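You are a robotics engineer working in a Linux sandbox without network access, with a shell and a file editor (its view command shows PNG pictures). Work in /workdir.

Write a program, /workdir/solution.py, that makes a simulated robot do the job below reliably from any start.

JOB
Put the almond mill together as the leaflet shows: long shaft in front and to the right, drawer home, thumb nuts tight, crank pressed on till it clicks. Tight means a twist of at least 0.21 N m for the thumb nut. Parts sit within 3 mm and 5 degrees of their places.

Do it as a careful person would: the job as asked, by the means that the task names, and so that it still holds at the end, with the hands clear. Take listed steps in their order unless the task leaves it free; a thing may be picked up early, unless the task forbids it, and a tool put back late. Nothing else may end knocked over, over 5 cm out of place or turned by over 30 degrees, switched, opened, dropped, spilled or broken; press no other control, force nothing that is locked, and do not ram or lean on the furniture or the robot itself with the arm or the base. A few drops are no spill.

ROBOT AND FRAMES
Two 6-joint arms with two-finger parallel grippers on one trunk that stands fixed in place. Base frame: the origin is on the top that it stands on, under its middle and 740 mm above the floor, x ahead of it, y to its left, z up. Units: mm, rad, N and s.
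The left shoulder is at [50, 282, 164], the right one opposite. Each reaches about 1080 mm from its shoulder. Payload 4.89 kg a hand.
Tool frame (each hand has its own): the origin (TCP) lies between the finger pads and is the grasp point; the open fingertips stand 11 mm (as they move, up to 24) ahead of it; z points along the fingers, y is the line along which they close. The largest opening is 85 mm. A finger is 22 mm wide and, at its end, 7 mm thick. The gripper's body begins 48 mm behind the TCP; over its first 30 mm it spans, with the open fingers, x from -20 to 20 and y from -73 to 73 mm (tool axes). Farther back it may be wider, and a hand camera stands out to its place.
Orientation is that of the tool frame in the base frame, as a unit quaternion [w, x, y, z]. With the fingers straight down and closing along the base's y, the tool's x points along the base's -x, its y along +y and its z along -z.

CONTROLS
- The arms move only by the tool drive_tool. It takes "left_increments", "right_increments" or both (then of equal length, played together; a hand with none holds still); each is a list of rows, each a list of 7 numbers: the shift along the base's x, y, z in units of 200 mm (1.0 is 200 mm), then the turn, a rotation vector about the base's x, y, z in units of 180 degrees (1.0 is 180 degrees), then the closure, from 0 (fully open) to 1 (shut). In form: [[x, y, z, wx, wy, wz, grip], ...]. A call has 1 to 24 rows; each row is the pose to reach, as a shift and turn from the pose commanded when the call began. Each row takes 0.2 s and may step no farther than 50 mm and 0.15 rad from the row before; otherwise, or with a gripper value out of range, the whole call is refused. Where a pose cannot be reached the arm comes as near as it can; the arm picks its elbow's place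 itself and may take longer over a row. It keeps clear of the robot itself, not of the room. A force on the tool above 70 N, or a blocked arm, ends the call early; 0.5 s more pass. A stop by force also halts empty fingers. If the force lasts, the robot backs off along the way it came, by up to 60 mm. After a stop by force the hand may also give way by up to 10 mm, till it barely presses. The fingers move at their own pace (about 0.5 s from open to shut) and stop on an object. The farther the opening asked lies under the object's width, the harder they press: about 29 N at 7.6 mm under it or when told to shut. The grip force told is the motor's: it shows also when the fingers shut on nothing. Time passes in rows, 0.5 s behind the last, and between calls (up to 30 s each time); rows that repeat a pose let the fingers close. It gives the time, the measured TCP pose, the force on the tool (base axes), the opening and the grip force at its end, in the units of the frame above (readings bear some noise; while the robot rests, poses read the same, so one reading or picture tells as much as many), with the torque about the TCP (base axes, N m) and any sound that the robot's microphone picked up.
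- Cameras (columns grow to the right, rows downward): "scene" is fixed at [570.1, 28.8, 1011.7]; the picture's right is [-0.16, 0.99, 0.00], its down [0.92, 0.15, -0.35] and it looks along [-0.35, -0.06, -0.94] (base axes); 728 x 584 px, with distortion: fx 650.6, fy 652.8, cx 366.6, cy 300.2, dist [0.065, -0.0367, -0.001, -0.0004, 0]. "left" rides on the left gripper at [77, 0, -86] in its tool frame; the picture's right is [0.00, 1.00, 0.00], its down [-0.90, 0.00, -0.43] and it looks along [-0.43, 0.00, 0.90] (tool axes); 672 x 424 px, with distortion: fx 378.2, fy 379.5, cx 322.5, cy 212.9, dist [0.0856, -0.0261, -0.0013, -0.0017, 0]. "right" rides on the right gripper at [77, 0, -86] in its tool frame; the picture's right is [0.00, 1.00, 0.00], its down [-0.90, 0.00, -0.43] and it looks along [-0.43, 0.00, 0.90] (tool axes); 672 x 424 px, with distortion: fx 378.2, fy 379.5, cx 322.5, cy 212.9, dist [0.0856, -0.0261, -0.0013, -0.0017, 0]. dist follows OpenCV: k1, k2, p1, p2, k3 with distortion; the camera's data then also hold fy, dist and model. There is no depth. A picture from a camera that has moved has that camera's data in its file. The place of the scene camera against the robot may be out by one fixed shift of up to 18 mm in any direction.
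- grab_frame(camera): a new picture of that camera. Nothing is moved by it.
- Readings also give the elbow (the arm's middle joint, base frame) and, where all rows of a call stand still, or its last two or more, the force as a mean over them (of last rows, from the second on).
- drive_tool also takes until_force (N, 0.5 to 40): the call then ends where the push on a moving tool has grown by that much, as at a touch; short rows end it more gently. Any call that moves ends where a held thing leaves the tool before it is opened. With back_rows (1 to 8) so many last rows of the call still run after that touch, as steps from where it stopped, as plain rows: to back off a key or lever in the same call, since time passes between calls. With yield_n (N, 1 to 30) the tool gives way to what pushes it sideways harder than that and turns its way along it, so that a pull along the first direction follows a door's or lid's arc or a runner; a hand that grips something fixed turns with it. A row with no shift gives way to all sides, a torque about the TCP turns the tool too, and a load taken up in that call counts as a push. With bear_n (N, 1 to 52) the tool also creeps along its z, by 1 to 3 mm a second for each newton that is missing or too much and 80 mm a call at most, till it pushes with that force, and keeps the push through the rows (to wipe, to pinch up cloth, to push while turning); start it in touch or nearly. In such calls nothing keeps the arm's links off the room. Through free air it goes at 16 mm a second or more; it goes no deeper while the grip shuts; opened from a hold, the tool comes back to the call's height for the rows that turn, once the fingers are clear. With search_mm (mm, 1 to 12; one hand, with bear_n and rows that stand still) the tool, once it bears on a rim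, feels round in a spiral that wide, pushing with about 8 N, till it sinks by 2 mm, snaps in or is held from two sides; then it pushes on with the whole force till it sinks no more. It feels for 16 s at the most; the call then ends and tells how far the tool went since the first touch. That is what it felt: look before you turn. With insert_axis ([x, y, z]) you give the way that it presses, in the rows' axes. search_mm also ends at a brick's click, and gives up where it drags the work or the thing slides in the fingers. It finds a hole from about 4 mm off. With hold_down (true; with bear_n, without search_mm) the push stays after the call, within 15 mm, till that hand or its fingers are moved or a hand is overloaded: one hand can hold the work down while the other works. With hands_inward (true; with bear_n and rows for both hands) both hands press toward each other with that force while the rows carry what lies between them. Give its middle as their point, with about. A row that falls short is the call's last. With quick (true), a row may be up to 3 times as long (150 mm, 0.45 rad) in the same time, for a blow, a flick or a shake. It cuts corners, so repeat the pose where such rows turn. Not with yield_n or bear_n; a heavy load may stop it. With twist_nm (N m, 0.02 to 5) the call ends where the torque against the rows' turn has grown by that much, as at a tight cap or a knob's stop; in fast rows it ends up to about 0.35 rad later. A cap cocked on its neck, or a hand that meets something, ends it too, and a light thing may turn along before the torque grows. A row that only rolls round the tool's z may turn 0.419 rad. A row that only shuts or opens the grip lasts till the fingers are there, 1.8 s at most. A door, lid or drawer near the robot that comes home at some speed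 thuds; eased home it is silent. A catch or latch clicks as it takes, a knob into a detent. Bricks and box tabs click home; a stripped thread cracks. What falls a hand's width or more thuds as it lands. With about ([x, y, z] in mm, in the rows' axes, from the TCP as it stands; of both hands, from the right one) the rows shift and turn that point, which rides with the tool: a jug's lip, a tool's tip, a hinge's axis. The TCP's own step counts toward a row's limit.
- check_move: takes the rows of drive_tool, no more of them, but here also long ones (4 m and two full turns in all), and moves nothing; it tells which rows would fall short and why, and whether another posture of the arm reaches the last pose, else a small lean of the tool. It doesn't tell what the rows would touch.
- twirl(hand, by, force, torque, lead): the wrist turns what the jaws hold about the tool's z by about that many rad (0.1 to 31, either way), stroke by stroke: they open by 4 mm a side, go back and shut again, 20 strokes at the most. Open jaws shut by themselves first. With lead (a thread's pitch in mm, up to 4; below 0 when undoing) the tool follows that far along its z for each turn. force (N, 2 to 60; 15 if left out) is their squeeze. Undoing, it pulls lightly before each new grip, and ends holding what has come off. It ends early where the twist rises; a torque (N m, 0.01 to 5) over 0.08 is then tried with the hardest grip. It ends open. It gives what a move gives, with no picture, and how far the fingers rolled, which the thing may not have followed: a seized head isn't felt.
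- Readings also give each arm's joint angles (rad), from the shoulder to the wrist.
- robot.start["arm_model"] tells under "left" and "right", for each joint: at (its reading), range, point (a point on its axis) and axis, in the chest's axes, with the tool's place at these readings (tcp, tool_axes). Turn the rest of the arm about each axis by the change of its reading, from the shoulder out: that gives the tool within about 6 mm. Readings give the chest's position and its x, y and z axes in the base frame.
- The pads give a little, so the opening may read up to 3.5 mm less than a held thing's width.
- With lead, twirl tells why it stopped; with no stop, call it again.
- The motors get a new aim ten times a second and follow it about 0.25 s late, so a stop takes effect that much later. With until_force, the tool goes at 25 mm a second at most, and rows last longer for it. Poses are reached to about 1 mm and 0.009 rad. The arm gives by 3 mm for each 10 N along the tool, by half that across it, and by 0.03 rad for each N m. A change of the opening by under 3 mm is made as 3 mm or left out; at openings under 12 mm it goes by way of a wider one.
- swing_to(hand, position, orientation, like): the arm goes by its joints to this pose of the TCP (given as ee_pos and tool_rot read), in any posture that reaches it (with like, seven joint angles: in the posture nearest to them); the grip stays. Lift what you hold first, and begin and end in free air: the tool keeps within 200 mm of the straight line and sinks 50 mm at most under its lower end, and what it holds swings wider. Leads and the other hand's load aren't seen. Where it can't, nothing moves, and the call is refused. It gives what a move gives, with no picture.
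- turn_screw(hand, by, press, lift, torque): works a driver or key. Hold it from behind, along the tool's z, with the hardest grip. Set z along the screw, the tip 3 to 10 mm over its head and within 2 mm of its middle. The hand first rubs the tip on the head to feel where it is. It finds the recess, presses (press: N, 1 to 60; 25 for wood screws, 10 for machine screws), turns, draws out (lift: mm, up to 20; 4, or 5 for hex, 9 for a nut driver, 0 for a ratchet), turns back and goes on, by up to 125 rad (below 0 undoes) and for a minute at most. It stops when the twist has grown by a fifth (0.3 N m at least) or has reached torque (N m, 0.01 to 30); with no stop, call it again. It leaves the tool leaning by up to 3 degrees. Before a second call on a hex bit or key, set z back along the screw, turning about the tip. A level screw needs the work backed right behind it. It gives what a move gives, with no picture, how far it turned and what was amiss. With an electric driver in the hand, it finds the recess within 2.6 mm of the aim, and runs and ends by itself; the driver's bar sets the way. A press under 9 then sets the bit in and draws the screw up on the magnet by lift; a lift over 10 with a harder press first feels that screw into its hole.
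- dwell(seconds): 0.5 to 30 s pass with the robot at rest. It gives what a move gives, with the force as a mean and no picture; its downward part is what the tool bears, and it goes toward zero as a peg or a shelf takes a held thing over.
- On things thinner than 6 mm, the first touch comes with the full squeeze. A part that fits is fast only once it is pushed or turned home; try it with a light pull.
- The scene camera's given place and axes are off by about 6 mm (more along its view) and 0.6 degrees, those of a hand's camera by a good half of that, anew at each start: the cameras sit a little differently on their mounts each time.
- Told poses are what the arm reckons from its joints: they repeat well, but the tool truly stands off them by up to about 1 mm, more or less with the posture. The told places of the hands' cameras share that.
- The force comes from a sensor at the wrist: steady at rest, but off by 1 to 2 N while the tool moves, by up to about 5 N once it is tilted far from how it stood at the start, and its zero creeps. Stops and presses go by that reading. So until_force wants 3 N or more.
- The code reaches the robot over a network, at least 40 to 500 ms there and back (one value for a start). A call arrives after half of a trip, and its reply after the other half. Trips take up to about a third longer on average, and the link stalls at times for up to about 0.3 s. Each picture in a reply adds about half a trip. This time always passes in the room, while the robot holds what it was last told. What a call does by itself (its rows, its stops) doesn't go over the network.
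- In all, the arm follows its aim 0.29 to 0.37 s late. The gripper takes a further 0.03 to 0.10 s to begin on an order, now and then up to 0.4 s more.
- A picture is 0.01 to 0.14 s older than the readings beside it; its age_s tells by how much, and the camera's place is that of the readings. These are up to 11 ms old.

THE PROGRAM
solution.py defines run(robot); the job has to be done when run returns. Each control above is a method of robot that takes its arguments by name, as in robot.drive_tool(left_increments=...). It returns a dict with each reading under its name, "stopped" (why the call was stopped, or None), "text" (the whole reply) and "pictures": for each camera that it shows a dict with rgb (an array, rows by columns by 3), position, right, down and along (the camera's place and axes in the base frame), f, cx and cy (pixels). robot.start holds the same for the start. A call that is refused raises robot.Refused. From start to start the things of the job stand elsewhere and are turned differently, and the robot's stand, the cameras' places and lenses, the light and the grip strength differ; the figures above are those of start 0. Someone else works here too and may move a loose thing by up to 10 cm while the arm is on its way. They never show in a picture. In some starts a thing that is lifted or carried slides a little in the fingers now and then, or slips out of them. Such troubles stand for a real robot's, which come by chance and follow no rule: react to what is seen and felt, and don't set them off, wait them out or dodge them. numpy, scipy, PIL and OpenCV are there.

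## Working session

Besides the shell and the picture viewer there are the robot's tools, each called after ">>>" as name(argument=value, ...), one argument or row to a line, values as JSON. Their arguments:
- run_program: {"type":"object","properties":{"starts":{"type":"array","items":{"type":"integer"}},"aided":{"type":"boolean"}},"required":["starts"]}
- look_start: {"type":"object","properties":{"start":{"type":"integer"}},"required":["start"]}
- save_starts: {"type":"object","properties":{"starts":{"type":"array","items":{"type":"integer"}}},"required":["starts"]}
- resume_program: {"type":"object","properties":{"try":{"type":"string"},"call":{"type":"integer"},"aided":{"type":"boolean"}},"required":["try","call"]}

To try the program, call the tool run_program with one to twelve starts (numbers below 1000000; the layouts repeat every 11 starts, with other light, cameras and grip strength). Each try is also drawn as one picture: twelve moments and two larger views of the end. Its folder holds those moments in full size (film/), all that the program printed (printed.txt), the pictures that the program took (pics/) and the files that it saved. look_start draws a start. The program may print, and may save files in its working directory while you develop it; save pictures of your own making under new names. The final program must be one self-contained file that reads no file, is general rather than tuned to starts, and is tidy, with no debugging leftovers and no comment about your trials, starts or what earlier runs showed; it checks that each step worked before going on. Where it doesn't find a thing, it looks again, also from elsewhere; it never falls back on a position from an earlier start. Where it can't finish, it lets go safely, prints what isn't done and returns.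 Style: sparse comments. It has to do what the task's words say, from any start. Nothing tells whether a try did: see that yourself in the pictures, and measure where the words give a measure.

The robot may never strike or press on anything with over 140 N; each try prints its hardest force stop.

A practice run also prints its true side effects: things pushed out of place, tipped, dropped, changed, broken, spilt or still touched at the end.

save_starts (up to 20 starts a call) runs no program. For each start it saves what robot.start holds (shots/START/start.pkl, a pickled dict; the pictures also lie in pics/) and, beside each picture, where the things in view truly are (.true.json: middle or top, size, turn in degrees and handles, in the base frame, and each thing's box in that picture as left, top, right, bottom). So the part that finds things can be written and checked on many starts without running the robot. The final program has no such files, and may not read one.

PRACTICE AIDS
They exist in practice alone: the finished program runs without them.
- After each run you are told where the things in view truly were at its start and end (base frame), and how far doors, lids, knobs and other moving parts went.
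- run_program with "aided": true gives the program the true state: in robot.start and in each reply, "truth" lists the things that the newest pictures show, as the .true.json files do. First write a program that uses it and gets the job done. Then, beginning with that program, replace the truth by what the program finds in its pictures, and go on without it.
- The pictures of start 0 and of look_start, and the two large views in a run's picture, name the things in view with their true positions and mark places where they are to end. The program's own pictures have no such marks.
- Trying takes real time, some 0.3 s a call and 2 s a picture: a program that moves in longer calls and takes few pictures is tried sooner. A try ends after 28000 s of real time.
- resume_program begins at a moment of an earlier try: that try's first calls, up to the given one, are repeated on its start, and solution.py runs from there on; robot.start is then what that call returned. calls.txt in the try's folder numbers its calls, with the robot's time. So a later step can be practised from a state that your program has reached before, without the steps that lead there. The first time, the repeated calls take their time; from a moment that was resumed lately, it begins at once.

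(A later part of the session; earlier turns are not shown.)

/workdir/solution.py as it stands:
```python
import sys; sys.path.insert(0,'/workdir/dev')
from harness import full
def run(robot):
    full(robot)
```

>>> run_program(
  starts=[34,35,36,37,38,39,40,41,42,43,44],
)

```text
start 34: the program ran to its end; ended at 1004 s after 429 calls; force stops 0; side effects: none; picture: runs/033_start34/film.png
truly, at the start (base frame, mm): flour drawer middle [88.0, 171.0, 21.0], turned -90.0 degrees; short shaft roller middle [278.0, -147.0, 30.0], turned -10.0 degrees; long shaft roller middle [191.0, -152.0, 30.0], turned 4.0 degrees; mill hopper middle [290.0, 158.0, 28.0], turned -155.0 degrees; hopper lid middle [216.0, 338.0, 17.0], turned -122.0 degrees; thumb nut middle [-2.0, -77.0, 9.0], turned -88.0 degrees; thumb nut middle [47.0, -84.0, 9.0], turned -101.0 degrees; mill crank middle [62.0, -278.0, 9.0], turned -21.0 degrees; leaflet middle [499.0, 94.0, 133.0], turned -91.0 degrees; roller rest middle [237.0, -138.0, 7.0], turned -102.0 degrees
truly, at the end (base frame, mm): flour drawer middle [205.0, 11.0, 29.0], turned -90.0 degrees; long shaft roller middle [192.0, -12.0, 98.0], turned -180.0 degrees; mill hopper middle [215.0, 9.0, 153.0], turned 90.0 degrees; hopper lid middle [215.0, 9.0, 191.0], turned 90.0 degrees; thumb nut middle [215.0, -58.0, 137.0], turned 156.0 degrees; thumb nut middle [215.0, 78.0, 137.0], turned 144.0 degrees; mill crank middle [192.0, -109.0, 68.0], turned 7.0 degrees; leaflet middle [499.0, 94.0, 133.0], turned -91.0 degrees; roller rest middle [237.0, -138.0, 7.0], turned -102.0 degrees; gun barrel middle [280.0, -580.0, 45.0], turned -90.0 degrees; round nozzle middle [175.0, -524.0, 22.0], turned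 -90.0 degrees; nozzle block middle [175.0, -560.0, 11.0], turned -90.0 degrees
Trying again: the fingers missed the drawer.
The almond mill is together.

start 35: the program ran to its end; ended at 1259 s after 613 calls; force stops 0; side effects: none; picture: runs/033_start35/film.png
truly, at the start (base frame, mm): flour drawer middle [34.0, 133.0, 21.0], turned -97.0 degrees; short shaft roller middle [322.0, -226.0, 30.0], turned 6.0 degrees; long shaft roller middle [241.0, -257.0, 30.0], turned 21.0 degrees; mill hopper middle [288.0, 217.0, 28.0], turned -125.0 degrees; hopper lid middle [128.0, 292.0, 17.0], turned 161.0 degrees; thumb nut middle [173.0, -90.0, 9.0], turned -73.0 degrees; thumb nut middle [3.0, -131.0, 9.0], turned -32.0 degrees; mill crank middle [60.0, -288.0, 9.0], turned -28.0 degrees; leaflet middle [502.0, 28.0, 133.0], turned -85.0 degrees; roller rest middle [281.0, -230.0, 7.0], turned -85.0 degrees
truly, at the end (base frame, mm): flour drawer middle [205.0, 11.0, 29.0], turned -90.0 degrees; short shaft roller middle [238.0, 10.0, 98.0], turned -1.0 degrees; long shaft roller middle [192.0, -13.0, 98.0], turned 180.0 degrees; mill hopper middle [215.0, 9.0, 153.0], turned 89.0 degrees; hopper lid middle [215.0, 9.0, 191.0], turned -91.0 degrees; thumb nut middle [215.0, -58.0, 137.0], turned 19.0 degrees; thumb nut middle [215.0, 78.0, 137.0], turned -149.0 degrees; mill crank middle [192.0, -110.0, 68.0], turned 157.0 degrees; roller rest middle [281.0, -230.0, 7.0], turned -85.0 degrees; gun barrel middle [280.0, -580.0, 45.0], turned -90.0 degrees; round nozzle middle [175.0, -524.0, 22.0], turned -90.0 degrees; leaflet middle [502.0, 28.0, 133.0], turned -85.0 degrees; nozzle block middle [175.0, -560.0, 11.0], turned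 -90.0 degrees; star nozzle middle [175.0, -596.0, 22.0], turned -90.0 degrees
Trying again: the hand did not get round the second nut.
The almond mill is together.

start 36: the program ran to its end; ended at 1143 s after 663 calls; force stops 0; side effects: none; picture: runs/033_start36/film.png
truly, at the start (base frame, mm): flour drawer middle [315.0, -81.0, 21.0], turned 80.0 degrees; short shaft roller middle [61.0, 232.0, 30.0], turned 171.0 degrees; long shaft roller middle [148.0, 241.0, 30.0], turned -174.0 degrees; mill hopper middle [41.0, -168.0, 28.0], turned 104.0 degrees; hopper lid middle [243.0, -233.0, 17.0], turned -13.0 degrees; thumb nut middle [187.0, -78.0, 9.0], turned 29.0 degrees; thumb nut middle [300.0, 84.0, 9.0], turned -28.0 degrees; mill crank middle [316.0, 263.0, 9.0], turned 167.0 degrees
truly, at the end (base frame, mm): flour drawer middle [145.0, 40.0, 29.0], turned 91.0 degrees; short shaft roller middle [112.0, 39.0, 98.0], turned -1.0 degrees; long shaft roller middle [158.0, 62.0, 98.0], turned 0.0 degrees; mill hopper middle [135.0, 41.0, 153.0], turned 90.0 degrees; hopper lid middle [134.0, 41.0, 191.0], turned 90.0 degrees; thumb nut middle [135.0, -28.0, 137.0], turned -149.0 degrees; thumb nut middle [135.0, 108.0, 137.0], turned 38.0 degrees; mill crank middle [156.0, 159.0, 68.0], turned -179.0 degrees; roller rest middle [103.0, 225.0, 7.0], turned 80.0 degrees; round nozzle middle [175.0, 574.0, 22.0], turned 90.0 degrees
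Trying again: the hopper slipped out of the hand.
Trying again: the fingers missed the crank.
Trying again: the lid does not go in.
Trying again: the lid slipped out of the hand.
The almond mill is together.

start 37: the program ran to its end; ended at 815 s after 434 calls; force stops 0; side effects: none; picture: runs/033_start37/film.png
truly, at the start (base frame, mm): flour drawer middle [45.0, 130.0, 21.0], turned -60.0 degrees; short shaft roller middle [250.0, -199.0, 30.0], turned 2.0 degrees; long shaft roller middle [166.0, -224.0, 30.0], turned 17.0 degrees; mill hopper middle [226.0, 232.0, 28.0], turned -116.0 degrees; hopper lid middle [23.0, 293.0, 17.0], turned -127.0 degrees; thumb nut middle [91.0, -115.0, 9.0], turned -64.0 degrees; thumb nut middle [37.0, -125.0, 9.0], turned -57.0 degrees; mill crank middle [19.0, -271.0, 9.0], turned -30.0 degrees; leaflet middle [440.0, 22.0, 133.0], turned -96.0 degrees; roller rest middle [208.0, -200.0, 7.0], turned -89.0 degrees
truly, at the end (base frame, mm): flour drawer middle [155.0, 10.0, 29.0], turned -90.0 degrees; long shaft roller middle [142.0, -12.0, 98.0], turned 180.0 degrees; mill hopper middle [166.0, 10.0, 153.0], turned 90.0 degrees; hopper lid middle [166.0, 9.0, 191.0], turned 90.0 degrees; thumb nut middle [165.0, -58.0, 137.0], turned 175.0 degrees; thumb nut middle [165.0, 78.0, 137.0], turned -174.0 degrees; mill crank middle [141.0, -109.0, 68.0], turned 180.0 degrees; roller rest middle [208.0, -200.0, 7.0], turned -89.0 degrees; leaflet middle [440.0, 22.0, 133.0], turned -96.0 degrees; gun barrel middle [230.0, -580.0, 45.0], turned -90.0 degrees
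Trying again: the crank does not sit right in the fingers.
The almond mill is together.

start 38: the program ran to its end; ended at 1135 s after 511 calls; force stops 0; side effects: none; picture: runs/033_start38/film.png
truly, at the start (base frame, mm): flour drawer middle [239.0, 114.0, 21.0], turned -14.0 degrees; short shaft roller middle [309.0, -210.0, 30.0], turned 5.0 degrees; long shaft roller middle [226.0, -238.0, 30.0], turned 19.0 degrees; mill hopper middle [261.0, 325.0, 28.0], turned 65.0 degrees; hopper lid middle [17.0, 255.0, 17.0], turned -5.0 degrees; thumb nut middle [128.0, -162.0, 9.0], turned -61.0 degrees; thumb nut middle [14.0, -177.0, 9.0], turned -88.0 degrees; leaflet middle [507.0, -31.0, 133.0], turned -88.0 degrees; roller rest middle [267.0, -213.0, 7.0], turned -87.0 degrees
truly, at the end (base frame, mm): flour drawer middle [205.0, -39.0, 29.0], turned -90.0 degrees; short shaft roller middle [237.0, -40.0, 98.0], turned -1.0 degrees; long shaft roller middle [192.0, -62.0, 98.0], turned -180.0 degrees; mill hopper middle [215.0, -41.0, 153.0], turned -90.0 degrees; hopper lid middle [214.0, -42.0, 191.0], turned -90.0 degrees; thumb nut middle [215.0, -108.0, 137.0], turned 170.0 degrees; thumb nut middle [215.0, 28.0, 137.0], turned 107.0 degrees; mill crank middle [192.0, -159.0, 68.0], turned 178.0 degrees; roller rest middle [267.0, -213.0, 7.0], turned -87.0 degrees; leaflet middle [507.0, -31.0, 133.0], turned -88.0 degrees; round nozzle middle [175.0, -574.0, 22.0], turned -90.0 degrees; gun barrel middle [280.0, -630.0, 45.0], turned -90.0 degrees
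Trying again: the hopper slipped out of the hand.
Trying again: the first nut slipped out of the hand.
Trying again: the first nut slipped out of the hand.
Trying again: the crank slipped out of the hand.
The almond mill is together.

start 39: the program ran to its end; ended at 943 s after 565 calls; force stops 0; side effects: none; picture: runs/033_start39/film.png
truly, at the start (base frame, mm): flour drawer middle [34.0, 127.0, 21.0], turned -92.0 degrees; short shaft roller middle [271.0, -194.0, 30.0], turned -3.0 degrees; long shaft roller middle [185.0, -211.0, 30.0], turned 12.0 degrees; mill hopper middle [341.0, 305.0, 28.0], turned 138.0 degrees; hopper lid middle [84.0, 261.0, 17.0], turned 86.0 degrees; thumb nut middle [164.0, -49.0, 9.0], turned -115.0 degrees; thumb nut middle [80.0, -150.0, 9.0], turned -122.0 degrees; mill crank middle [66.0, -246.0, 9.0], turned 1.0 degrees; leaflet middle [449.0, -38.0, 133.0], turned -92.0 degrees
truly, at the end (base frame, mm): flour drawer middle [205.0, 61.0, 29.0], turned -90.0 degrees; long shaft roller middle [192.0, 38.0, 98.0], turned -180.0 degrees; mill hopper middle [215.0, 61.0, 153.0], turned -91.0 degrees; hopper lid middle [216.0, 62.0, 191.0], turned 89.0 degrees; thumb nut middle [215.0, -8.0, 137.0], turned 157.0 degrees; thumb nut middle [215.0, 128.0, 137.0], turned 123.0 degrees; mill crank middle [191.0, -59.0, 68.0], turned 179.0 degrees; roller rest middle [229.0, -191.0, 7.0], turned -94.0 degrees; gun barrel middle [280.0, -530.0, 45.0], turned -90.0 degrees; round nozzle middle [175.0, -474.0, 22.0], turned -90.0 degrees; leaflet middle [449.0, -38.0, 133.0], turned -92.0 degrees; nozzle block middle [175.0, -510.0, 11.0], turned -90.0 degrees; star nozzle middle [175.0, -546.0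, 22.0], turned -90.0 degrees
The almond mill is together.

start 40: the program ran to its end; ended at 985 s after 617 calls; force stops 0; side effects: none; picture: runs/033_start40/film.png
truly, at the start (base frame, mm): flour drawer middle [61.0, 141.0, 21.0], turned -58.0 degrees; short shaft roller middle [311.0, -146.0, 30.0], turned -10.0 degrees; long shaft roller middle [224.0, -153.0, 30.0], turned 5.0 degrees; mill hopper middle [281.0, 166.0, 28.0], turned -63.0 degrees; hopper lid middle [44.0, 260.0, 17.0], turned 97.0 degrees; thumb nut middle [52.0, -66.0, 9.0], turned 72.0 degrees; thumb nut middle [116.0, -118.0, 9.0], turned 142.0 degrees; mill crank middle [125.0, -297.0, 9.0], turned 13.0 degrees; leaflet middle [498.0, -49.0, 133.0], turned -85.0 degrees; roller rest middle [270.0, -138.0, 7.0], turned -101.0 degrees
truly, at the end (base frame, mm): flour drawer middle [205.0, 9.0, 29.0], turned -90.0 degrees; short shaft roller middle [238.0, 10.0, 98.0], turned -1.0 degrees; long shaft roller middle [192.0, -13.0, 98.0], turned -180.0 degrees; mill hopper middle [215.0, 9.0, 153.0], turned 89.0 degrees; hopper lid middle [216.0, 9.0, 191.0], turned 89.0 degrees; thumb nut middle [215.0, -58.0, 137.0], turned -12.0 degrees; thumb nut middle [215.0, 78.0, 137.0], turned 19.0 degrees; mill crank middle [191.0, -110.0, 68.0], turned 180.0 degrees; roller rest middle [270.0, -138.0, 7.0], turned -101.0 degrees; leaflet middle [498.0, -49.0, 133.0], turned -85.0 degrees; gun barrel middle [280.0, -580.0, 45.0], turned -90.0 degrees; round nozzle middle [175.0, -524.0, 22.0], turned -90.0 degrees; nozzle block middle [175.0, -560.0, 11.0], turned -90.0 degrees; star nozzle middle [175.0, -596.0, 22.0], turned -90.0 degrees
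The almond mill is together.

start 41: the program ran to its end; ended at 914 s after 430 calls; force stops 0; side effects: none; picture: runs/033_start41/film.png
truly, at the start (base frame, mm): flour drawer middle [110.0, 135.0, 21.0], turned -79.0 degrees; short shaft roller middle [332.0, -192.0, 30.0], turned -2.0 degrees; long shaft roller middle [247.0, -210.0, 30.0], turned 13.0 degrees; mill hopper middle [274.0, 242.0, 28.0], turned 84.0 degrees; thumb nut middle [147.0, -224.0, 9.0], turned -22.0 degrees; thumb nut middle [103.0, -103.0, 9.0], turned 102.0 degrees; mill crank middle [140.0, -305.0, 9.0], turned -26.0 degrees; leaflet middle [515.0, 70.0, 133.0], turned -91.0 degrees; roller rest middle [290.0, -189.0, 7.0], turned -93.0 degrees
truly, at the end (base frame, mm): flour drawer middle [205.0, 10.0, 29.0], turned -90.0 degrees; short shaft roller middle [238.0, 11.0, 98.0], turned -1.0 degrees; long shaft roller middle [192.0, -12.0, 98.0], turned -180.0 degrees; mill hopper middle [215.0, 9.0, 153.0], turned -90.0 degrees; hopper lid middle [216.0, 9.0, 191.0], turned 91.0 degrees; thumb nut middle [215.0, 78.0, 137.0], turned -139.0 degrees; thumb nut middle [215.0, -58.0, 137.0], turned -14.0 degrees; mill crank middle [192.0, -109.0, 68.0], turned 180.0 degrees; roller rest middle [290.0, -189.0, 7.0], turned -93.0 degrees; leaflet middle [515.0, 70.0, 133.0], turned -91.0 degrees; gun barrel middle [280.0, -580.0, 45.0], turned -90.0 degrees; round nozzle middle [175.0, -524.0, 22.0], turned -90.0 degrees; nozzle block middle [175.0, -560.0, 11.0], turned -90.0 degrees; star nozzle middle [175.0, -596.0, 22.0], turned -90.0 degrees
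Trying again: the lid slipped out of the hand.
The almond mill is together.

start 42: the program ran to its end; ended at 883 s after 426 calls; force stops 0; side effects: none; picture: runs/033_start42/film.png
truly, at the start (base frame, mm): flour drawer middle [48.0, 173.0, 21.0], turned -93.0 degrees; short shaft roller middle [310.0, -240.0, 30.0], turned -7.0 degrees; long shaft roller middle [224.0, -251.0, 30.0], turned 8.0 degrees; mill hopper middle [297.0, 191.0, 28.0], turned 61.0 degrees; hopper lid middle [124.0, 294.0, 17.0], turned 168.0 degrees; thumb nut middle [130.0, -172.0, 9.0], turned 19.0 degrees; thumb nut middle [186.0, -133.0, 9.0], turned -78.0 degrees; mill crank middle [84.0, -274.0, 9.0], turned -4.0 degrees; leaflet middle [499.0, 14.0, 133.0], turned -87.0 degrees; roller rest middle [269.0, -234.0, 7.0], turned -98.0 degrees
truly, at the end (base frame, mm): flour drawer middle [205.0, 10.0, 29.0], turned -90.0 degrees; short shaft roller middle [237.0, 10.0, 98.0], turned 0.0 degrees; long shaft roller middle [192.0, -13.0, 98.0], turned 180.0 degrees; mill hopper middle [216.0, 9.0, 153.0], turned -90.0 degrees; hopper lid middle [215.0, 10.0, 191.0], turned -90.0 degrees; thumb nut middle [215.0, 78.0, 137.0], turned 24.0 degrees; thumb nut middle [215.0, -58.0, 137.0], turned 169.0 degrees; mill crank middle [193.0, -110.0, 68.0], turned 0.0 degrees; roller rest middle [269.0, -234.0, 7.0], turned -98.0 degrees; gun barrel middle [280.0, -580.0, 45.0], turned -90.0 degrees; round nozzle middle [175.0, -524.0, 22.0], turned -90.0 degrees; leaflet middle [499.0, 14.0, 133.0], turned -87.0 degrees; nozzle block middle [175.0, -560.0, 11.0], turned -90.0 degrees; star nozzle middle [175.0, -596.0, 22.0], turned -90.0 degrees
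Trying again: the lid does not sit right in the fingers.
The almond mill is together.

start 43: the program ran to its end; ended at 825 s after 401 calls; force stops 0; side effects: none; picture: runs/033_start43/film.png
truly, at the start (base frame, mm): flour drawer middle [63.0, 124.0, 21.0], turned -67.0 degrees; short shaft roller middle [309.0, -141.0, 30.0], turned -5.0 degrees; long shaft roller middle [223.0, -154.0, 30.0], turned 9.0 degrees; mill hopper middle [300.0, 169.0, 28.0], turned 141.0 degrees; hopper lid middle [114.0, 271.0, 17.0], turned -148.0 degrees; thumb nut middle [52.0, -61.0, 9.0], turned -99.0 degrees; thumb nut middle [118.0, -121.0, 9.0], turned -77.0 degrees; mill crank middle [74.0, -263.0, 9.0], turned -29.0 degrees; leaflet middle [527.0, 53.0, 133.0], turned -89.0 degrees; roller rest middle [267.0, -136.0, 7.0], turned -96.0 degrees
truly, at the end (base frame, mm): flour drawer middle [205.0, 12.0, 29.0], turned -90.0 degrees; long shaft roller middle [192.0, -12.0, 98.0], turned -180.0 degrees; mill hopper middle [215.0, 10.0, 153.0], turned -90.0 degrees; hopper lid middle [215.0, 10.0, 191.0], turned -90.0 degrees; thumb nut middle [215.0, 78.0, 137.0], turned -65.0 degrees; thumb nut middle [215.0, -58.0, 137.0], turned 166.0 degrees; mill crank middle [192.0, -109.0, 68.0], turned 179.0 degrees; roller rest middle [267.0, -136.0, 7.0], turned -96.0 degrees; gun barrel middle [280.0, -580.0, 45.0], turned -90.0 degrees; round nozzle middle [175.0, -524.0, 22.0], turned -90.0 degrees; leaflet middle [527.0, 53.0, 133.0], turned -89.0 degrees; nozzle block middle [175.0, -560.0, 11.0], turned -90.0 degrees; star nozzle middle [175.0, -596.0, 22.0], turned -90.0 degrees
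The almond mill is together.

start 44: the program ran to its end; ended at 1364 s after 631 calls; force stops 0; side effects: none; picture: runs/033_start44/film.png
truly, at the start (base frame, mm): flour drawer middle [267.0, -94.0, 21.0], turned 100.0 degrees; short shaft roller middle [34.0, 247.0, 30.0], turned 153.0 degrees; long shaft roller middle [119.0, 228.0, 30.0], turned 167.0 degrees; mill hopper middle [61.0, -168.0, 28.0], turned 105.0 degrees; hopper lid middle [314.0, -273.0, 17.0], turned 142.0 degrees; thumb nut middle [320.0, 62.0, 9.0], turned 126.0 degrees; thumb nut middle [285.0, 195.0, 9.0], turned 103.0 degrees; mill crank middle [259.0, 302.0, 9.0], turned -179.0 degrees
truly, at the end (base frame, mm): flour drawer middle [145.0, 39.0, 29.0], turned 90.0 degrees; short shaft roller middle [113.0, 40.0, 98.0], turned 0.0 degrees; long shaft roller middle [158.0, 62.0, 98.0], turned 0.0 degrees; mill hopper middle [136.0, 39.0, 153.0], turned 90.0 degrees; hopper lid middle [136.0, 39.0, 191.0], turned 90.0 degrees; thumb nut middle [135.0, 108.0, 137.0], turned -175.0 degrees; thumb nut middle [135.0, -28.0, 137.0], turned 169.0 degrees; mill crank middle [158.0, 159.0, 68.0], turned 0.0 degrees; roller rest middle [71.0, 227.0, 7.0], turned 62.0 degrees
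Trying again: the hand did not get round the drawer.
Trying again: the right arm has no free way.
Trying again: the crank does not go in.
Trying again: the right arm has no free way.
Trying again: the right arm has no free way.
Trying again: the right arm has no free way.
The almond mill is together.
```

```bash
cd /workdir && cp dev/solution_safe.py solution.py; cat dev/trouble.py; python3 dev/trouble.py 033_start34 'PRINT Try' 6 6 | cut -c1-220; python3 dev/trouble.py 033_start35 'PRINT Try' 12 14 | cut -c1-220
```

```text
import sys,glob,re
run=sys.argv[1]; pat=sys.argv[2] if len(sys.argv)>2 else 'PRINT Try'; B=int(sys.argv[3]) if len(sys.argv)>3 else 3; A=int(sys.argv[4]) if len(sys.argv)>4 else 1
for f in sorted(glob.glob(f'/workdir/runs/{run}*/log.txt')):
    L=[l.rstrip() for l in open(f) if not re.search(r'  mill|  base|stroke|pull|first touch|torque grew',l)]
    L=[re.sub(r'array|np.float\d+','',re.sub(r' +',' ',l)).replace('the commanded pose is now the measured one','')[:170] for l in L]
    last=-1
    for i,l in enumerate(L):
        if re.search(pat,l):
            if last<0: print('##',f.split('/')[-2])
            if i-B>last+1 and last>=0: print('  ..')
            for j in range(max(i-B,last+1),min(i+A+1,len(L))): print(L[j]); last=j
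## 033_start34
 29 long ends [0.44 0.63 0.06 0.03]
 31 long ends [0.37 0.7 0.06 0.03]
 31 == state survey call 31 t 92.9
 31 plan drawer left [ 330. -310. 330.] room 5.0 lean 0 0
 35 glance drawer 17.3 [ 0.65 -2.3 0.87] 0.2 0.6
 39 glance drawer 0.0 [-1.18 -2.39 0. ] 0.1 0.06
 39 PRINT Trying again: the fingers missed the drawer.
 47 spot drawer [ 89.49 168.09 21.57] 3 (([153.75, 236.37, 20.7 ]), 0, 0.0) 0.71
 53 spot drawer [153.75 236.37 20.7 ] 3 (([154.52, 236.09, 20.7 ]), 0, -0.0) 0.76
 53 plan drawer right [380. 180. 600.] room 5.0 lean 0 0
 58 glance drawer 17.6 [-0.91 2.06 0.35] 0.4 0.68
 62 glance drawer 4.0 [-0.2 -0.03 -0.34] 0.1 0.61
 65 held (([-0.19, -0.41, 0.47]), ([ 0.63, -0.44, 0.16]), 0.67) (([-0.21, -0.44, 0.52]), ([ 0.65, -0.44, 0.19]), 0.68)
## 033_start35
 112 plan first nut right [330. 310. 330.] room 5.0 lean 0 0
 117 glance first nut 41.6 [-0.1 1.83 0.85] 0.0 0.84
 121 glance first nut 27.9 [ 0.43 -0.15 0.01] 0.0 0.77
 126 held (([-0.15, -0.03, 1.21]), ([-0.09, -0.14, 0. ]), 0.64) (([-0.49, -0.03, 1.69]), ([-0.3 , -0.15, 0. ]), 0.66)
 128 held (([-0.1 , 0.2 , -0.43]), ([-0.32, 0.5 , 0. ]), 0.71) (([-0.34, 0.2 , -0.14]), ([-0.29, 0.23, 0. ]), 0.69)
 131 [131] drive_tool stopped: stopped in row 2 (right hand): it sank and bears again, or is held from two sides; 
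 131 seat first nut short 0.0 [-0.02 -1.05 0.01] [-0.3 -1.7 0.7]
 133 choose right 2.3600581835325443
 235 check first nut [-0.31 -0.36 -0. ] [-2.21 -2.66 0. ] 0.75
 235 == state first_nut call 235 t 552.4
 235 plan second nut right [330. 310. 330.] room 5.0 lean 15 15
 238 glance second nut 41.6 [ 0.86 0.92 -0.31] 0.0 0.58
 240 PRINT Trying again: the hand did not get round the second nut.
 248 spot second nut [174.87 -89.29 7.99] 3 (([174.45, -90.31, 8.3 ]), 0, 0.0) 0.79
 248 plan second nut right [330. 310. 330.] room 5.0 lean 30 30
 251 glance second nut 41.6 [-0.81 -0.04 0.5 ] 0.0 0.74
 255 glance second nut 27.9 [-0.39 0.17 0.02] 2.5 0.68
 259 held (([-0.58, -0.66, 2.13]), ([-0.43, 1.1 , -0.26]), 0.7) (([-0.42, -0.75, 2.35]), ([-0.25, 2.06, -0.12]), 0.72)
 261 held (([-0. , 0.02, 0.72]), ([0.06, 0.57, 0.03]), 0.58) (([-2.59, -0.03, -1.03]), ([ -0.05, -11.21, -0.16]), 0.62)
 264 seat second nut short -1.9 [-0.37 -0.08 -1.94] [-0.2 -2.6 0.1]
 266 choose right 2.3600581835325443
 562 check second nut [-0.35 -0.32 -0.62] [-0.19 -3.76 0. ] 0.84
 562 == state second_nut call 562 t 1130.3
 562 plan crank right [330. 310. 330.] room 3.1 lean 40 70
 565 glance crank 18.8 [-1.06 1.43 0.4 ] 0.3 0.78
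 569 glance crank 5.5 [-1. -0.96 -0.16] 0.1 0.66
 572 held (([-0.76, 0.13, 0.42]), ([0.31, 0.37, 0.2 ]), 0.69) (([-4.43, -0.35, 3.44]), ([ 0.22, 7.94, -0.63]), 0.76)
```

```bash
cd /workdir && for s in 34 35 36 37 38 39 40 41 42 43 44; do echo -n "$s: "; grep "== state" runs/033_start$s/log.txt | awk '{printf "%s %s/%d  ", $4,$6,$8}'; echo " strokes $(grep -c stroke runs/033_start$s/log.txt)"; done
```

```text
34: survey 31/92  drawer 84/260  long_roller 104/312  short_roller 124/364  hopper 145/418  first_nut 261/649  second_nut 378/872  crank 405/926  lid 428/999   strokes 40
35: survey 27/77  drawer 53/142  long_roller 73/195  short_roller 91/243  hopper 112/296  first_nut 235/552  second_nut 562/1130  crank 589/1184  lid 612/1253   strokes 51
36: survey 29/78  drawer 53/134  long_roller 72/177  short_roller 95/232  hopper 133/331  first_nut 255/535  second_nut 550/899  crank 593/976  lid 662/1138   strokes 50
37: survey 27/63  drawer 55/132  long_roller 75/176  short_roller 93/234  hopper 114/278  first_nut 241/478  second_nut 362/667  crank 408/751  lid 433/805   strokes 40
38: survey 27/64  drawer 55/131  long_roller 79/176  short_roller 101/219  hopper 139/295  first_nut 328/788  second_nut 443/968  crank 489/1076  lid 509/1126   strokes 40
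39: survey 27/69  drawer 58/140  long_roller 80/184  short_roller 100/225  hopper 121/271  first_nut 380/609  second_nut 498/805  crank 545/899  lid 564/938   strokes 47
40: survey 27/68  drawer 54/137  long_roller 78/183  short_roller 98/228  hopper 119/276  first_nut 241/481  second_nut 571/886  crank 596/928  lid 616/979   strokes 52
41: survey 27/72  drawer 54/151  long_roller 74/196  short_roller 92/239  hopper 117/290  first_nut 240/524  second_nut 358/730  crank 387/786  lid 429/907   strokes 40
42: survey 26/63  drawer 57/131  long_roller 81/179  short_roller 101/220  hopper 122/264  first_nut 237/454  second_nut 355/657  crank 379/702  lid 425/879   strokes 40
43: survey 28/67  drawer 58/141  long_roller 76/182  short_roller 96/226  hopper 119/275  first_nut 234/485  second_nut 354/687  crank 379/753  lid 400/821   strokes 40
44: survey 28/98  drawer 92/284  long_roller 110/331  short_roller 128/372  hopper 147/440  first_nut 265/662  second_nut 479/935  crank 560/1094  lid 630/1334   strokes 47
```

```bash
cd /workdir && sed -n '/plan second nut right .*lean 30/,/state second/p' runs/033_start35/log.txt | sed 's/the commanded pose is now the measured one//' | cut -c1-170 | awk '/pull/{n++; if(n%4) next} {print}' | head -130
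```

```text
 248 plan second nut right [330. 310. 330.] room 5.0 lean 30 30
 251 glance second nut 41.6 [-0.81 -0.04  0.5 ] 0.0 0.74
 255 glance second nut 27.9 [-0.39  0.17  0.02] 2.5 0.68
 259   held (array([-0.58, -0.66,  2.13]), array([-0.43,  1.1 , -0.26]), 0.7) (array([-0.42, -0.75,  2.35]), array([-0.25,  2.06, -0.12]), 0.72)
 259   mill [ 0.31 -0.22  0.44] 0.81
 261   held (array([-0.  ,  0.02,  0.72]), array([0.06, 0.57, 0.03]), 0.58) (array([-2.59, -0.03, -1.03]), array([ -0.05, -11.21,  -0.16]), 0.62)
 261   mill [0.12 0.06 0.17] 0.81
 264 seat second nut short -1.9 [-0.37 -0.08 -1.94] [-0.2 -2.6  0.1]
 266 choose right 2.3600581835325443
 268   mill [-0.   -0.24  0.57] 0.78
 274   stroke False 27.6 0.04 [-1.2 -0.5 -0.4] [-0.42  0.18  0.12]
 278   stroke False 27.9 0.02 [-0.5 -0.1 -0.4] [-0.62 -0.22  0.42]
 282   [282] drive_tool stopped: stopped in row 5 (right hand): the torque grew by the amount asked; 
 282   stroke True 27.2 -0.02 [-1.2 -0.9 -0.2] [-0.42  0.28  0.72]
 289   pull 0.05 [-0.2 -0.6 -1.1]
 293   pull 0.06 [-0.5 -0.5 -0.2]
 297   pull 0.04 [-0.8 -0.7 -0.4]
 297   stroke False 27.6 0.0 [-0.8 -0.7 -0.4] [-0.92 -0.02  0.62]
 301   [301] drive_tool stopped: stopped in row 5 (right hand): the torque grew by the amount asked; 
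 301   stroke True 27.6 -0.03 [-0.4 -1.1 -1.4] [-0.52  0.08  1.02]
 308   pull 0.01 [-0.2 -1.3 -0.9]
 312   pull 0.02 [-0.4 -1.1  0.1]
 316   pull 0.02 [-1.  -0.8 -1. ]
 316   stroke False 27.6 0.0 [-1.  -0.8 -1. ] [-0.72 -0.02  0.92]
 320   [320] drive_tool stopped: stopped in row 5 (right hand): the torque grew by the amount asked; 
 320   stroke True 27.9 -0.02 [-0.5 -1.5 -0.8] [-0.62 -0.12  1.52]
 327   pull -0.0 [-0.8 -1.5 -0.8]
 331   pull 0.01 [ 0.1 -1.  -0.7]
 335   pull -0.0 [-0.3 -1.7 -0.7]
 335   stroke False 27.2 0.0 [-0.3 -1.7 -0.7] [-0.62  0.08  1.52]
 339   [339] drive_tool stopped: stopped in row 5 (right hand): the torque grew by the amount asked; 
 339   stroke True 27.2 -0.02 [-1.4 -1.  -1.5] [-0.42 -0.12  1.82]
 346   pull 0.06 [-0.1 -0.8 -1.2]
 350   pull 0.06 [-0.8 -1.1 -1.2]
 354   pull 0.04 [-0.4 -1.1 -0.3]
 354   stroke False 27.9 0.0 [-0.4 -1.1 -0.3] [-0.43  0.28  1.92]
 358   [358] drive_tool stopped: stopped in row 5 (right hand): the torque grew by the amount asked; 
 358   stroke True 27.6 -0.04 [-1.  -1.6 -0.3] [-0.13  0.58  2.22]
 365   pull 0.04 [-0.4 -1.2 -0.4]
 369   pull 0.03 [-0.5 -1.2 -1.5]
 373   pull 0.04 [-0.9 -1.1 -1.2]
 373   stroke False 27.6 0.0 [-0.9 -1.1 -1.2] [-0.43  0.38  2.02]
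 377   [377] drive_tool stopped: stopped in row 5 (right hand): the torque grew by the amount asked; 
 377   stroke True 27.2 0.0 [-1.5 -2.8 -0.8] [0.17 1.08 2.72]
 384   pull 0.01 [-0.4  3.3 -1.4]
 388   pull 0.02 [-0.4  3.4 -1.7]
 392   pull 0.01 [-1.3  2.9 -0.6]
 392   stroke False 27.9 0.0 [-1.3  2.9 -0.6] [-0.33  0.58  2.32]
 396   [396] drive_tool stopped: stopped in row 5 (right hand): the torque grew by the amount asked; 
 396   stroke True 27.6 -0.04 [-0.9 -1.5 -0.9] [0.27 0.98 3.12]
 403   pull 0.06 [-0.3 -0.2 -1. ]
 407   pull 0.05 [ 1.1  1.2 -1.4]
 411   pull 0.05 [ 0.3  0.4 -1.1]
 411   stroke False 27.6 0.0 [ 0.3  0.4 -1.1] [-0.03  0.68  3.42]
 415   [415] drive_tool stopped: stopped in row 5 (right hand): the torque grew by the amount asked; 
 415   stroke True 27.2 -0.01 [-1.1 -2.3 -0.3] [0.87 1.48 3.52]
 422   pull 0.02 [1.5 1.8 0.1]
 426   pull 0.04 [1.1 2.5 0.8]
 430   pull 0.04 [ 3.   3.6 -1.5]
 430   stroke False 28.3 0.0 [ 3.   3.6 -1.5] [-0.33  0.98  3.42]
 434   [434] drive_tool stopped: stopped in row 5 (right hand): the torque grew by the amount asked; 
 434   stroke True 27.2 -0.03 [-0.5 -2.2 -1.3] [0.57 1.08 3.92]
 441   pull 0.05 [-0.6  0.1 -1.1]
 445   pull 0.03 [-0.6 -0.6 -0.6]
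 449   pull 0.04 [-1.3 -2.  -0.1]
 449   stroke False 28.3 0.0 [-1.3 -2.  -0.1] [0.07 0.98 3.92]
 453   [453] drive_tool stopped: stopped in row 5 (right hand): the torque grew by the amount asked; 
 453   stroke True 27.9 -0.01 [-1.2 -2.8 -0.4] [0.57 1.19 4.32]
 460   pull 0.03 [-0.1  0.2 -0.2]
 464   pull 0.04 [-0.4 -0.2 -1.2]
 468   pull 0.04 [ 0.  -1.5 -1.1]
 468   stroke False 27.6 0.0 [ 0.  -1.5 -1.1] [-0.03  0.88  4.12]
 472   [472] drive_tool stopped: stopped in row 5 (right hand): the torque grew by the amount asked; 
 472   stroke True 27.2 0.03 [-0.9 -1.9 -1.2] [0.57 1.19 4.62]
 479   pull 0.02 [ 0.2  0.3 -1.1]
 483   pull 0.03 [ 0.9  0.  -0.8]
 487   pull -0.0 [ 0.  -1.2 -0.9]
 487   stroke False 28.3 0.0 [ 0.  -1.2 -0.9] [-0.43  1.28  4.12]
 491   [491] drive_tool stopped: stopped in row 5 (right hand): the torque grew by the amount asked; 
 491   stroke True 27.2 0.01 [-1.7 -4.6 -0.1] [0.57 1.69 4.72]
 498   pull 0.08 [-1.5 -1.2  3. ]
 502   pull 0.06 [-0.1  0.2 -1.2]
 506   pull 0.04 [ 0.6  0.  -1.2]
 506   stroke False 28.3 0.0 [ 0.6  0.  -1.2] [-0.83  1.68  4.42]
 510   [510] drive_tool stopped: stopped in row 5 (right hand): the torque grew by the amount asked; 
 510   stroke True 27.9 0.01 [-1.8 -2.9 -1.3] [0.67 1.49 5.22]
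 517   pull 0.0 [-1.2 -0.4  1.9]
 521   pull -0.01 [-1.2 -0.5  2.3]
 525   pull -0.03 [-0.8 -0.5  2.4]
 525   stroke False 27.9 0.0 [-0.8 -0.5  2.4] [-0.13  1.48  4.52]
 529   [529] drive_tool stopped: stopped in row 5 (right hand): the torque grew by the amount asked; 
 529   stroke True 26.8 -0.02 [-0.2 -2.  -0.6] [0.57 1.89 5.22]
 536   pull 0.05 [-0.6 -0.1 -0.6]
 540   pull 0.07 [ 0.1  0.  -0.3]
 544   pull 0.08 [ 0.7 -0.1 -0.4]
 544   stroke False 28.9 0.0 [ 0.7 -0.1 -0.4] [-0.73  1.88  4.62]
 548   [548] drive_tool stopped: stopped in row 3 (right hand): the torque grew by the amount asked; 
 548   stroke True 28.3 -0.05 [-0.8 -0.1 -1. ] [-0.43  1.78  4.82]
 555   pull 0.22 [-0.8 -0.4 -0.5]
 559   pull 0.37 [-0.6 -0.3 -0.5]
 562 check second nut [-0.35 -0.32 -0.62] [-0.19 -3.76  0.  ] 0.84
 562 == state second_nut call 562 t 1130.3
```

```bash
cd /workdir && python3 dev/trouble.py 033_start36 'PRINT Try' 7 4 | cut -c1-200; python3 dev/trouble.py 033_start37 'PRINT Try' 5 4 | cut -c1-200;  python3 dev/trouble.py 033_start42 'PRINT Try' 5 4 | cut -c1-200
```

```text
## 033_start36
 92 seat short roller short 0.1 [-0.35 -0.2 -0.07] [ 1. 0.3 -2.3]
 95 check short roller [-0.77 -0.43 0.39] [ 0. 0.51 -0.04] 0.83
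 95 == state short_roller call 95 t 232.7
 95 plan hopper right [330. 310. 330.] room 5.0 lean 0 0
 100 glance hopper 70.3 [-0.57 0.41 0.67] 0.0 0.8
 104 glance hopper 56.0 [-0.1 -0.05 0.19] 0.0 0.76
 106 [106] drive_tool stopped: stopped in row 5 (right hand): the held thing left the tool; 
 106 PRINT Trying again: the hopper slipped out of the hand.
 112 spot hopper [ 56.94 -135.51 17.45] 3 (([ 63.07, -144.08, 27.9 ]), 0, -0.0) 0.89
 112 plan hopper right [330. 310. 330.] room 5.0 lean 0 0
 116 glance hopper 70.3 [-0.66 0.11 0.96] 0.1 0.78
 120 glance hopper 56.0 [-0.24 0.17 0.1 ] 0.1 0.75
  ..
 273 seat second nut short -0.4 [ 0.46 -0.84 -0.38] [0.6 0.5 0.9]
 275 choose left 2.360058183532473
 550 check second nut [ 0.42 -0.16 -0.28] [-0.84 -4.03 0. ] 0.83
 550 == state second_nut call 550 t 899.1
 550 plan crank left [ 330. -310. 330.] room 5.0 lean 0 30
 553 glance crank 19.2 [-0.69 -1.19 0.1 ] 0.2 0.71
 557 glance crank 0.0 [ 0.17 -3.15 -0. ] 1.5 0.02
 557 PRINT Trying again: the fingers missed the crank.
 565 spot crank [315.86 260.38 9.1 ] 3 (([353.51, 352.17, 9. ]), 0, 0.0) 0.89
 565 plan crank left [ 330. -310. 330.] room 5.0 lean 0 30
 568 glance crank 18.9 [ 0.44 -0.73 0.41] 0.1 0.74
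 572 glance crank 5.6 [-0.55 -1.32 0.22] 0.1 0.6
  ..
 620 seat lid short 6.9 [ 0.51 -1.07 6.9 ] [-10.4 3.1 6. ]
 622 held (([-0.03, -0.15, -0.36]), ([ 0.33, -0.07, -0.55]), 0.66) (([ 0. , -0.13, -0.3 ]), ([ 0.31, 0.31, -0.69]), 0.67)
 624 held (([ 0.67, -0.06, -1.74]), ([ 0.12, 0.48, -0.16]), 0.66) (([0.04, 0.2 , 1.49]), ([-0.02, 1.13, -0.23]), 0.65)
 626 held (([-0.62, -0.24, 1.15]), ([ 0.42, -0.5 , 0.16]), 0.65) (([-0.65, -0.21, 1.3 ]), ([ 0.24, -0.28, 0.1 ]), 0.67)
 628 held (([0.21, 0.58, 0.58]), ([-0.36, 0.48, -0.21]), 0.66) (([0.16, 0.62, 1.07]), ([-0.29, 0.88, -0.2 ]), 0.63)
 631 [631] drive_tool stopped: stopped in row 2 (right hand): it sank and bears again, or is held from two sides; 
 631 seat lid short 7.3 [ 1.21 -0.65 7.32] [-1. -0.5 1.2]
 632 PRINT Trying again: the lid does not go in.
 633 [633] drive_tool stopped: stopped in row 11 (right hand): the held thing left the tool; 
 633 PRINT Trying again: the lid slipped out of the hand.
 639 spot lid [ 243.27 -121.33 20.36] 3 (([252.04, -93.79, 17. ]), 0, 0.0) 0.83
 639 plan lid right [330. 310. 330.] room 5.0 lean 0 0
 643 glance lid 32.9 [-0.45 -0.58 0.3 ] 0.0 0.8
 647 glance lid 19.6 [ 0.02 -0.31 0.28] 0.1 0.74
## 033_start37
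 365 glance crank 18.9 [-1.19 -0.07 -0.08] 0.1 0.54
 369 glance crank 5.6 [-0.82 -0.77 -0.3 ] 0.2 0.65
 372 held (([-1.09, 0.18, 0.27]), ([ 0.16, 0.26, -0.05]), 0.65) (([-0.64, -0.51, -0.35]), ([ 0.7 , 3.26, -0.38]), 0.63)
 374 held (([ 2.39, 0.02, -1.64]), ([ 0.11, -1.71, -0.08]), 0.65) (([ 0.23, -0.07, 0.05]), ([0.09, 0.39, 0.04]), 0.66)
 376 held (([-0.49, 0.26, 0.3 ]), ([-0.03, 0.21, 0.09]), 0.57) (([-5.93, -0.69, 17.72]), ([-0.19, 25.99, -0.17]), 0.78)
 376 PRINT Trying again: the crank does not sit right in the fingers.
 386 spot crank [ 20. -195. 9.] 3 (([ 16.24, -190.88, 9. ]), 0, -0.0) 0.8
 386 plan crank right [330. 310. 330.] room 5.0 lean 10 40
 389 glance crank 20.1 [-0.52 -0.14 0.31] 0.3 0.77
 393 glance crank 5.6 [ 0.09 -0.49 0.24] 0.5 0.61
## 033_start42
 379 == state crank call 379 t 702.8
 379 plan lid left [ 330. -310. 330.] room 5.0 lean 30 30
 385 glance lid 32.9 [-0.35 -0.91 0.69] 0.2 0.72
 389 glance lid 19.7 [-0.42 -0.31 0.11] 0.4 0.74
 392 held (([-0.57, 0.71, -1.06]), ([-0.33, 0.09, 0.26]), 0.21) (([12.01, -1.17, -8.46]), ([-0.25, 32.26, -2.1 ]), 0.64)
 392 PRINT Trying again: the lid does not sit right in the fingers.
 403 spot lid [155. 210. 18.68] 3 (([161.01, 212.07, 17. ]), 0, 0.0) 0.82
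 403 plan lid left [ 330. -310. 330.] room 5.0 lean 15 15
 406 glance lid 34.1 [0.05 0.71 0.14] 0.0 0.69
 410 glance lid 19.7 [1.38 0.44 0.36] 0.0 0.58
```

```bash
cd /workdir && python3 dev/trouble.py 033_start38 'PRINT Try' 4 3 | cut -c1-200; python3 dev/trouble.py 033_start44 'PRINT Try' 7 4 | cut -c1-200
```

```text
## 033_start38
 101 plan hopper left [ 330. -310. 330.] room 5.0 lean 10 10
 106 glance hopper 70.5 [ 1.24 -1.47 -0.01] 0.1 0.85
 110 glance hopper 56.0 [ 0. -0.04 0.14] 0.1 0.68
 112 [112] drive_tool stopped: stopped in row 9 (left hand): the held thing left the tool; 
 112 PRINT Trying again: the hopper slipped out of the hand.
 118 spot hopper [305.27 233.52 19.43] 3 (([300.08, 262.23, 27.9 ]), 0, -0.0) 0.82
 118 plan hopper left [ 330. -310. 330.] room 5.0 lean 0 0
 122 glance hopper 70.5 [ 1.45 -0.8 0.44] 0.1 0.74
  ..
 144 glance first nut 41.5 [-0.15 0.76 -0.21] 0.0 0.77
 148 glance first nut 28.0 [ 0.52 -0.98 -0.05] 0.0 0.77
 150 [150] drive_tool stopped: stopped in row 7 (right hand): the held thing left the tool; 
 150 [150] extra {'heard': 'thud'}
 150 PRINT Trying again: the first nut slipped out of the hand.
 157 spot first nut [ 86.57 -105.53 18.16] 3 (([ 29.56, -101.3 , 8.3 ]), 180, -0.0) 0.71
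 164 spot first nut [ 29.56 -101.3 8.3 ] 3 (([ 29.76, -101. , 8.3 ]), 180, 0.0) 0.77
 164 plan first nut right [330. 310. 330.] room 2.8 lean 45 ('spot', ([ 27.99, -152.14]), 85)
 168 glance first nut 41.2 [-0.55 -0.55 -0.94] 0.0 0.72
 172 glance first nut 27.2 [ 0.27 -0.41 0.08] 0.0 0.69
 174 [174] drive_tool stopped: stopped in row 24 (right hand): the held thing left the tool; 
 174 PRINT Trying again: the first nut slipped out of the hand.
 181 spot first nut [ 8.89 -127.91 21.04] 3 (([ 100.78, -272.01, 10.48]), 88, -3.3) 0.63
 187 spot first nut [ 100.78 -272.01 10.48] 3 (([ 100.75, -269.94, 13.75]), 88, 0.3) 0.56
 187 plan first nut right [330. 310. 330.] room 2.9 lean 35 ('spot', ([ 28.29, -179.74]), 88)
  ..
 443 plan crank right [330. 310. 330.] room 4.9 lean 30 ('spot', ([ 49.5, -165.2]), 0)
 447 glance crank 32.5 [0.6 0.97 0.1 ] 0.6 0.83
 451 glance crank 18.0 [-0.26 0.06 0.13] 0.3 0.79
 454 [454] drive_tool stopped: stopped in row 23 (right hand): the held thing left the tool; 
 454 PRINT Trying again: the crank slipped out of the hand.
 460 spot crank [ 19.43 -195.12 19.33] 3 (([ 17.92, -164.66, 8.76]), 1, -1.0) 0.69
 466 spot crank [ 17.92 -164.66 8.76] 3 (([ 18.52, -163.98, 9. ]), 0, -0.0) 0.79
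 466 plan crank right [330. 310. 330.] room 5.0 lean 0 30
## 033_start44
 25 search crank (([290.53, 270.9 , 9. ]), 91) 0.87
 25 search first nut (([285.74, 193.74, 0. ]), 0) 0.69
 25 search second nut (([320.29, 62.08, 0. ]), 0) 0.79
 28 long ends [0.52 0. 0.07 0. ]
 28 == state survey call 28 t 98.2
 28 plan drawer right [330. 310. 330.] room 5.0 lean 0 0
 32 glance drawer 16.6 [-0.51 0.41 0.19] 0.1 0.83
 34 PRINT Trying again: the hand did not get round the drawer.
 41 spot drawer [247.08 -97.37 20.89] 3 (([266.43, -94.01, 20.7 ]), 0, 0.0) 0.74
 41 plan drawer right [330. 310. 330.] room 5.0 lean 0 0
 43 glance drawer 16.6 [ 0.33 -0.39 0.04] 0.1 0.68
 47 glance drawer 3.8 [-0.16 -0.13 0.04] 0.1 0.68
 48 PRINT Trying again: the right arm has no free way.
 58 spot drawer [266.62 -94.56 20.78] 3 (([266.9 , -94.13, 20.71]), 0, -0.2) 0.72
 64 spot drawer [266.9 -94.13 20.71] 3 (([266.96, -94.14, 20.88]), 0, 0.1) 0.69
 64 plan drawer left [ 330. -310. 330.] room 5.0 lean 0 0
 68 glance drawer 17.3 [0.55 0.45 0.06] 0.1 0.59
  ..
 512 held (([-0.28, -0.19, 0.03]), ([-0.07, -0.02, 0.01]), 0.66) (([-0.3 , -0.19, -0.09]), ([-0.08, -0.16, 0.01]), 0.66)
 514 held (([-0.12, -0.16, -0.22]), ([-0.03, -0.07, 0.08]), 0.65) (([-1.89, -0.11, 1.25]), ([ 0.16, -1.75, 0.05]), 0.62)
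 517 seat crank short 12.5 [12.5 -0.24 -2.95] [-2.8 8.7 3.6]
 519 held (([-0.07, -0.12, -0.07]), ([-0.25, -0.14, -0.08]), 0.66) (([-1.98, -0.06, 1.5 ]), ([ 0.05, -1.96, -0.06]), 0.57)
 521 held (([-0.14, 0.06, 0.02]), ([-0.06, -0.07, 0.02]), 0.66) (([-2.04, 0.15, 1.62]), ([ 0.16, -1.84, 0. ]), 0.56)
 523 held (([-0.23, -0.11, -0.11]), ([ 0.04, -0.16, 0.08]), 0.64) (([-2.17, -0. , 1.51]), ([ 0.19, -1.95, 0.03]), 0.58)
 526 seat crank short 12.4 [12.43 -1.39 -2.51] [-3.3 5.3 1.4]
 527 PRINT Trying again: the crank does not go in.
 538 spot crank [290. 270. 9.] 3 (([293.79, 269.68, 9. ]), 0, 0.0) 0.79
 538 plan crank left [ 330. -310. 330.] room 5.0 lean 0 30
 540 glance crank 19.8 [ 1.3 -1.04 -0.2 ] 0.3 0.77
 544 glance crank 5.8 [ 0.23 -1.93 0.33] 0.1 0.53
  ..
 556 [556] extra {'heard': 'snap'}
 556 press 6.0 15.8 2.3 [-3.8 16.6 -0.2] [ 0.26 -0.17 -0.12] 5.8 snap
 560 check crank [-0.49 0.44 0.07] [-120.55 -0.12 0.16] 0.73
 560 == state crank call 560 t 1094.6
 560 plan lid right [330. 310. 330.] room 5.0 lean 0 0
 564 glance lid 32.3 [-0.48 0.15 -0.1 ] 0.0 0.83
 568 glance lid 19.5 [-0.42 0.49 -0.12] 0.1 0.74
 569 PRINT Trying again: the right arm has no free way.
 579 spot lid [ 313.27 -273.04 16.77] 3 (([ 313.89, -273.24, 17. ]), 0, 0.0) 0.94
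 579 plan lid right [330. 310. 330.] room 5.0 lean 0 0
 581 glance lid 33.6 [ 0.66 -0.08 0.18] 0.0 0.88
 585 glance lid 19.5 [-0.23 -1.46 -0.35] 0.2 0.57
 586 PRINT Trying again: the right arm has no free way.
 596 spot lid [ 314.32 -274.78 16.83] 3 (([ 314.95, -273.89, 17. ]), 0, 0.0) 0.91
 596 plan lid right [330. 310. 330.] room 5.0 lean 0 0
 598 glance lid 33.6 [ 0.29 0.61 -0.15] 0.1 0.85
 602 glance lid 19.5 [-0.82 -0.1 0.22] 0.1 0.58
 603 PRINT Trying again: the right arm has no free way.
 614 spot lid [ 314.42 -273.38 17.08] 3 (([ 314.87, -274.11, 17. ]), 0, 0.0) 0.76
 614 plan lid right [330. 310. 330.] room 5.0 lean 0 0
 617 glance lid 33.6 [-0.21 0.35 -0.33] 0.0 0.79
 621 glance lid 19.5 [ 0.75 0.08 -0.15] 0.0 0.64
```

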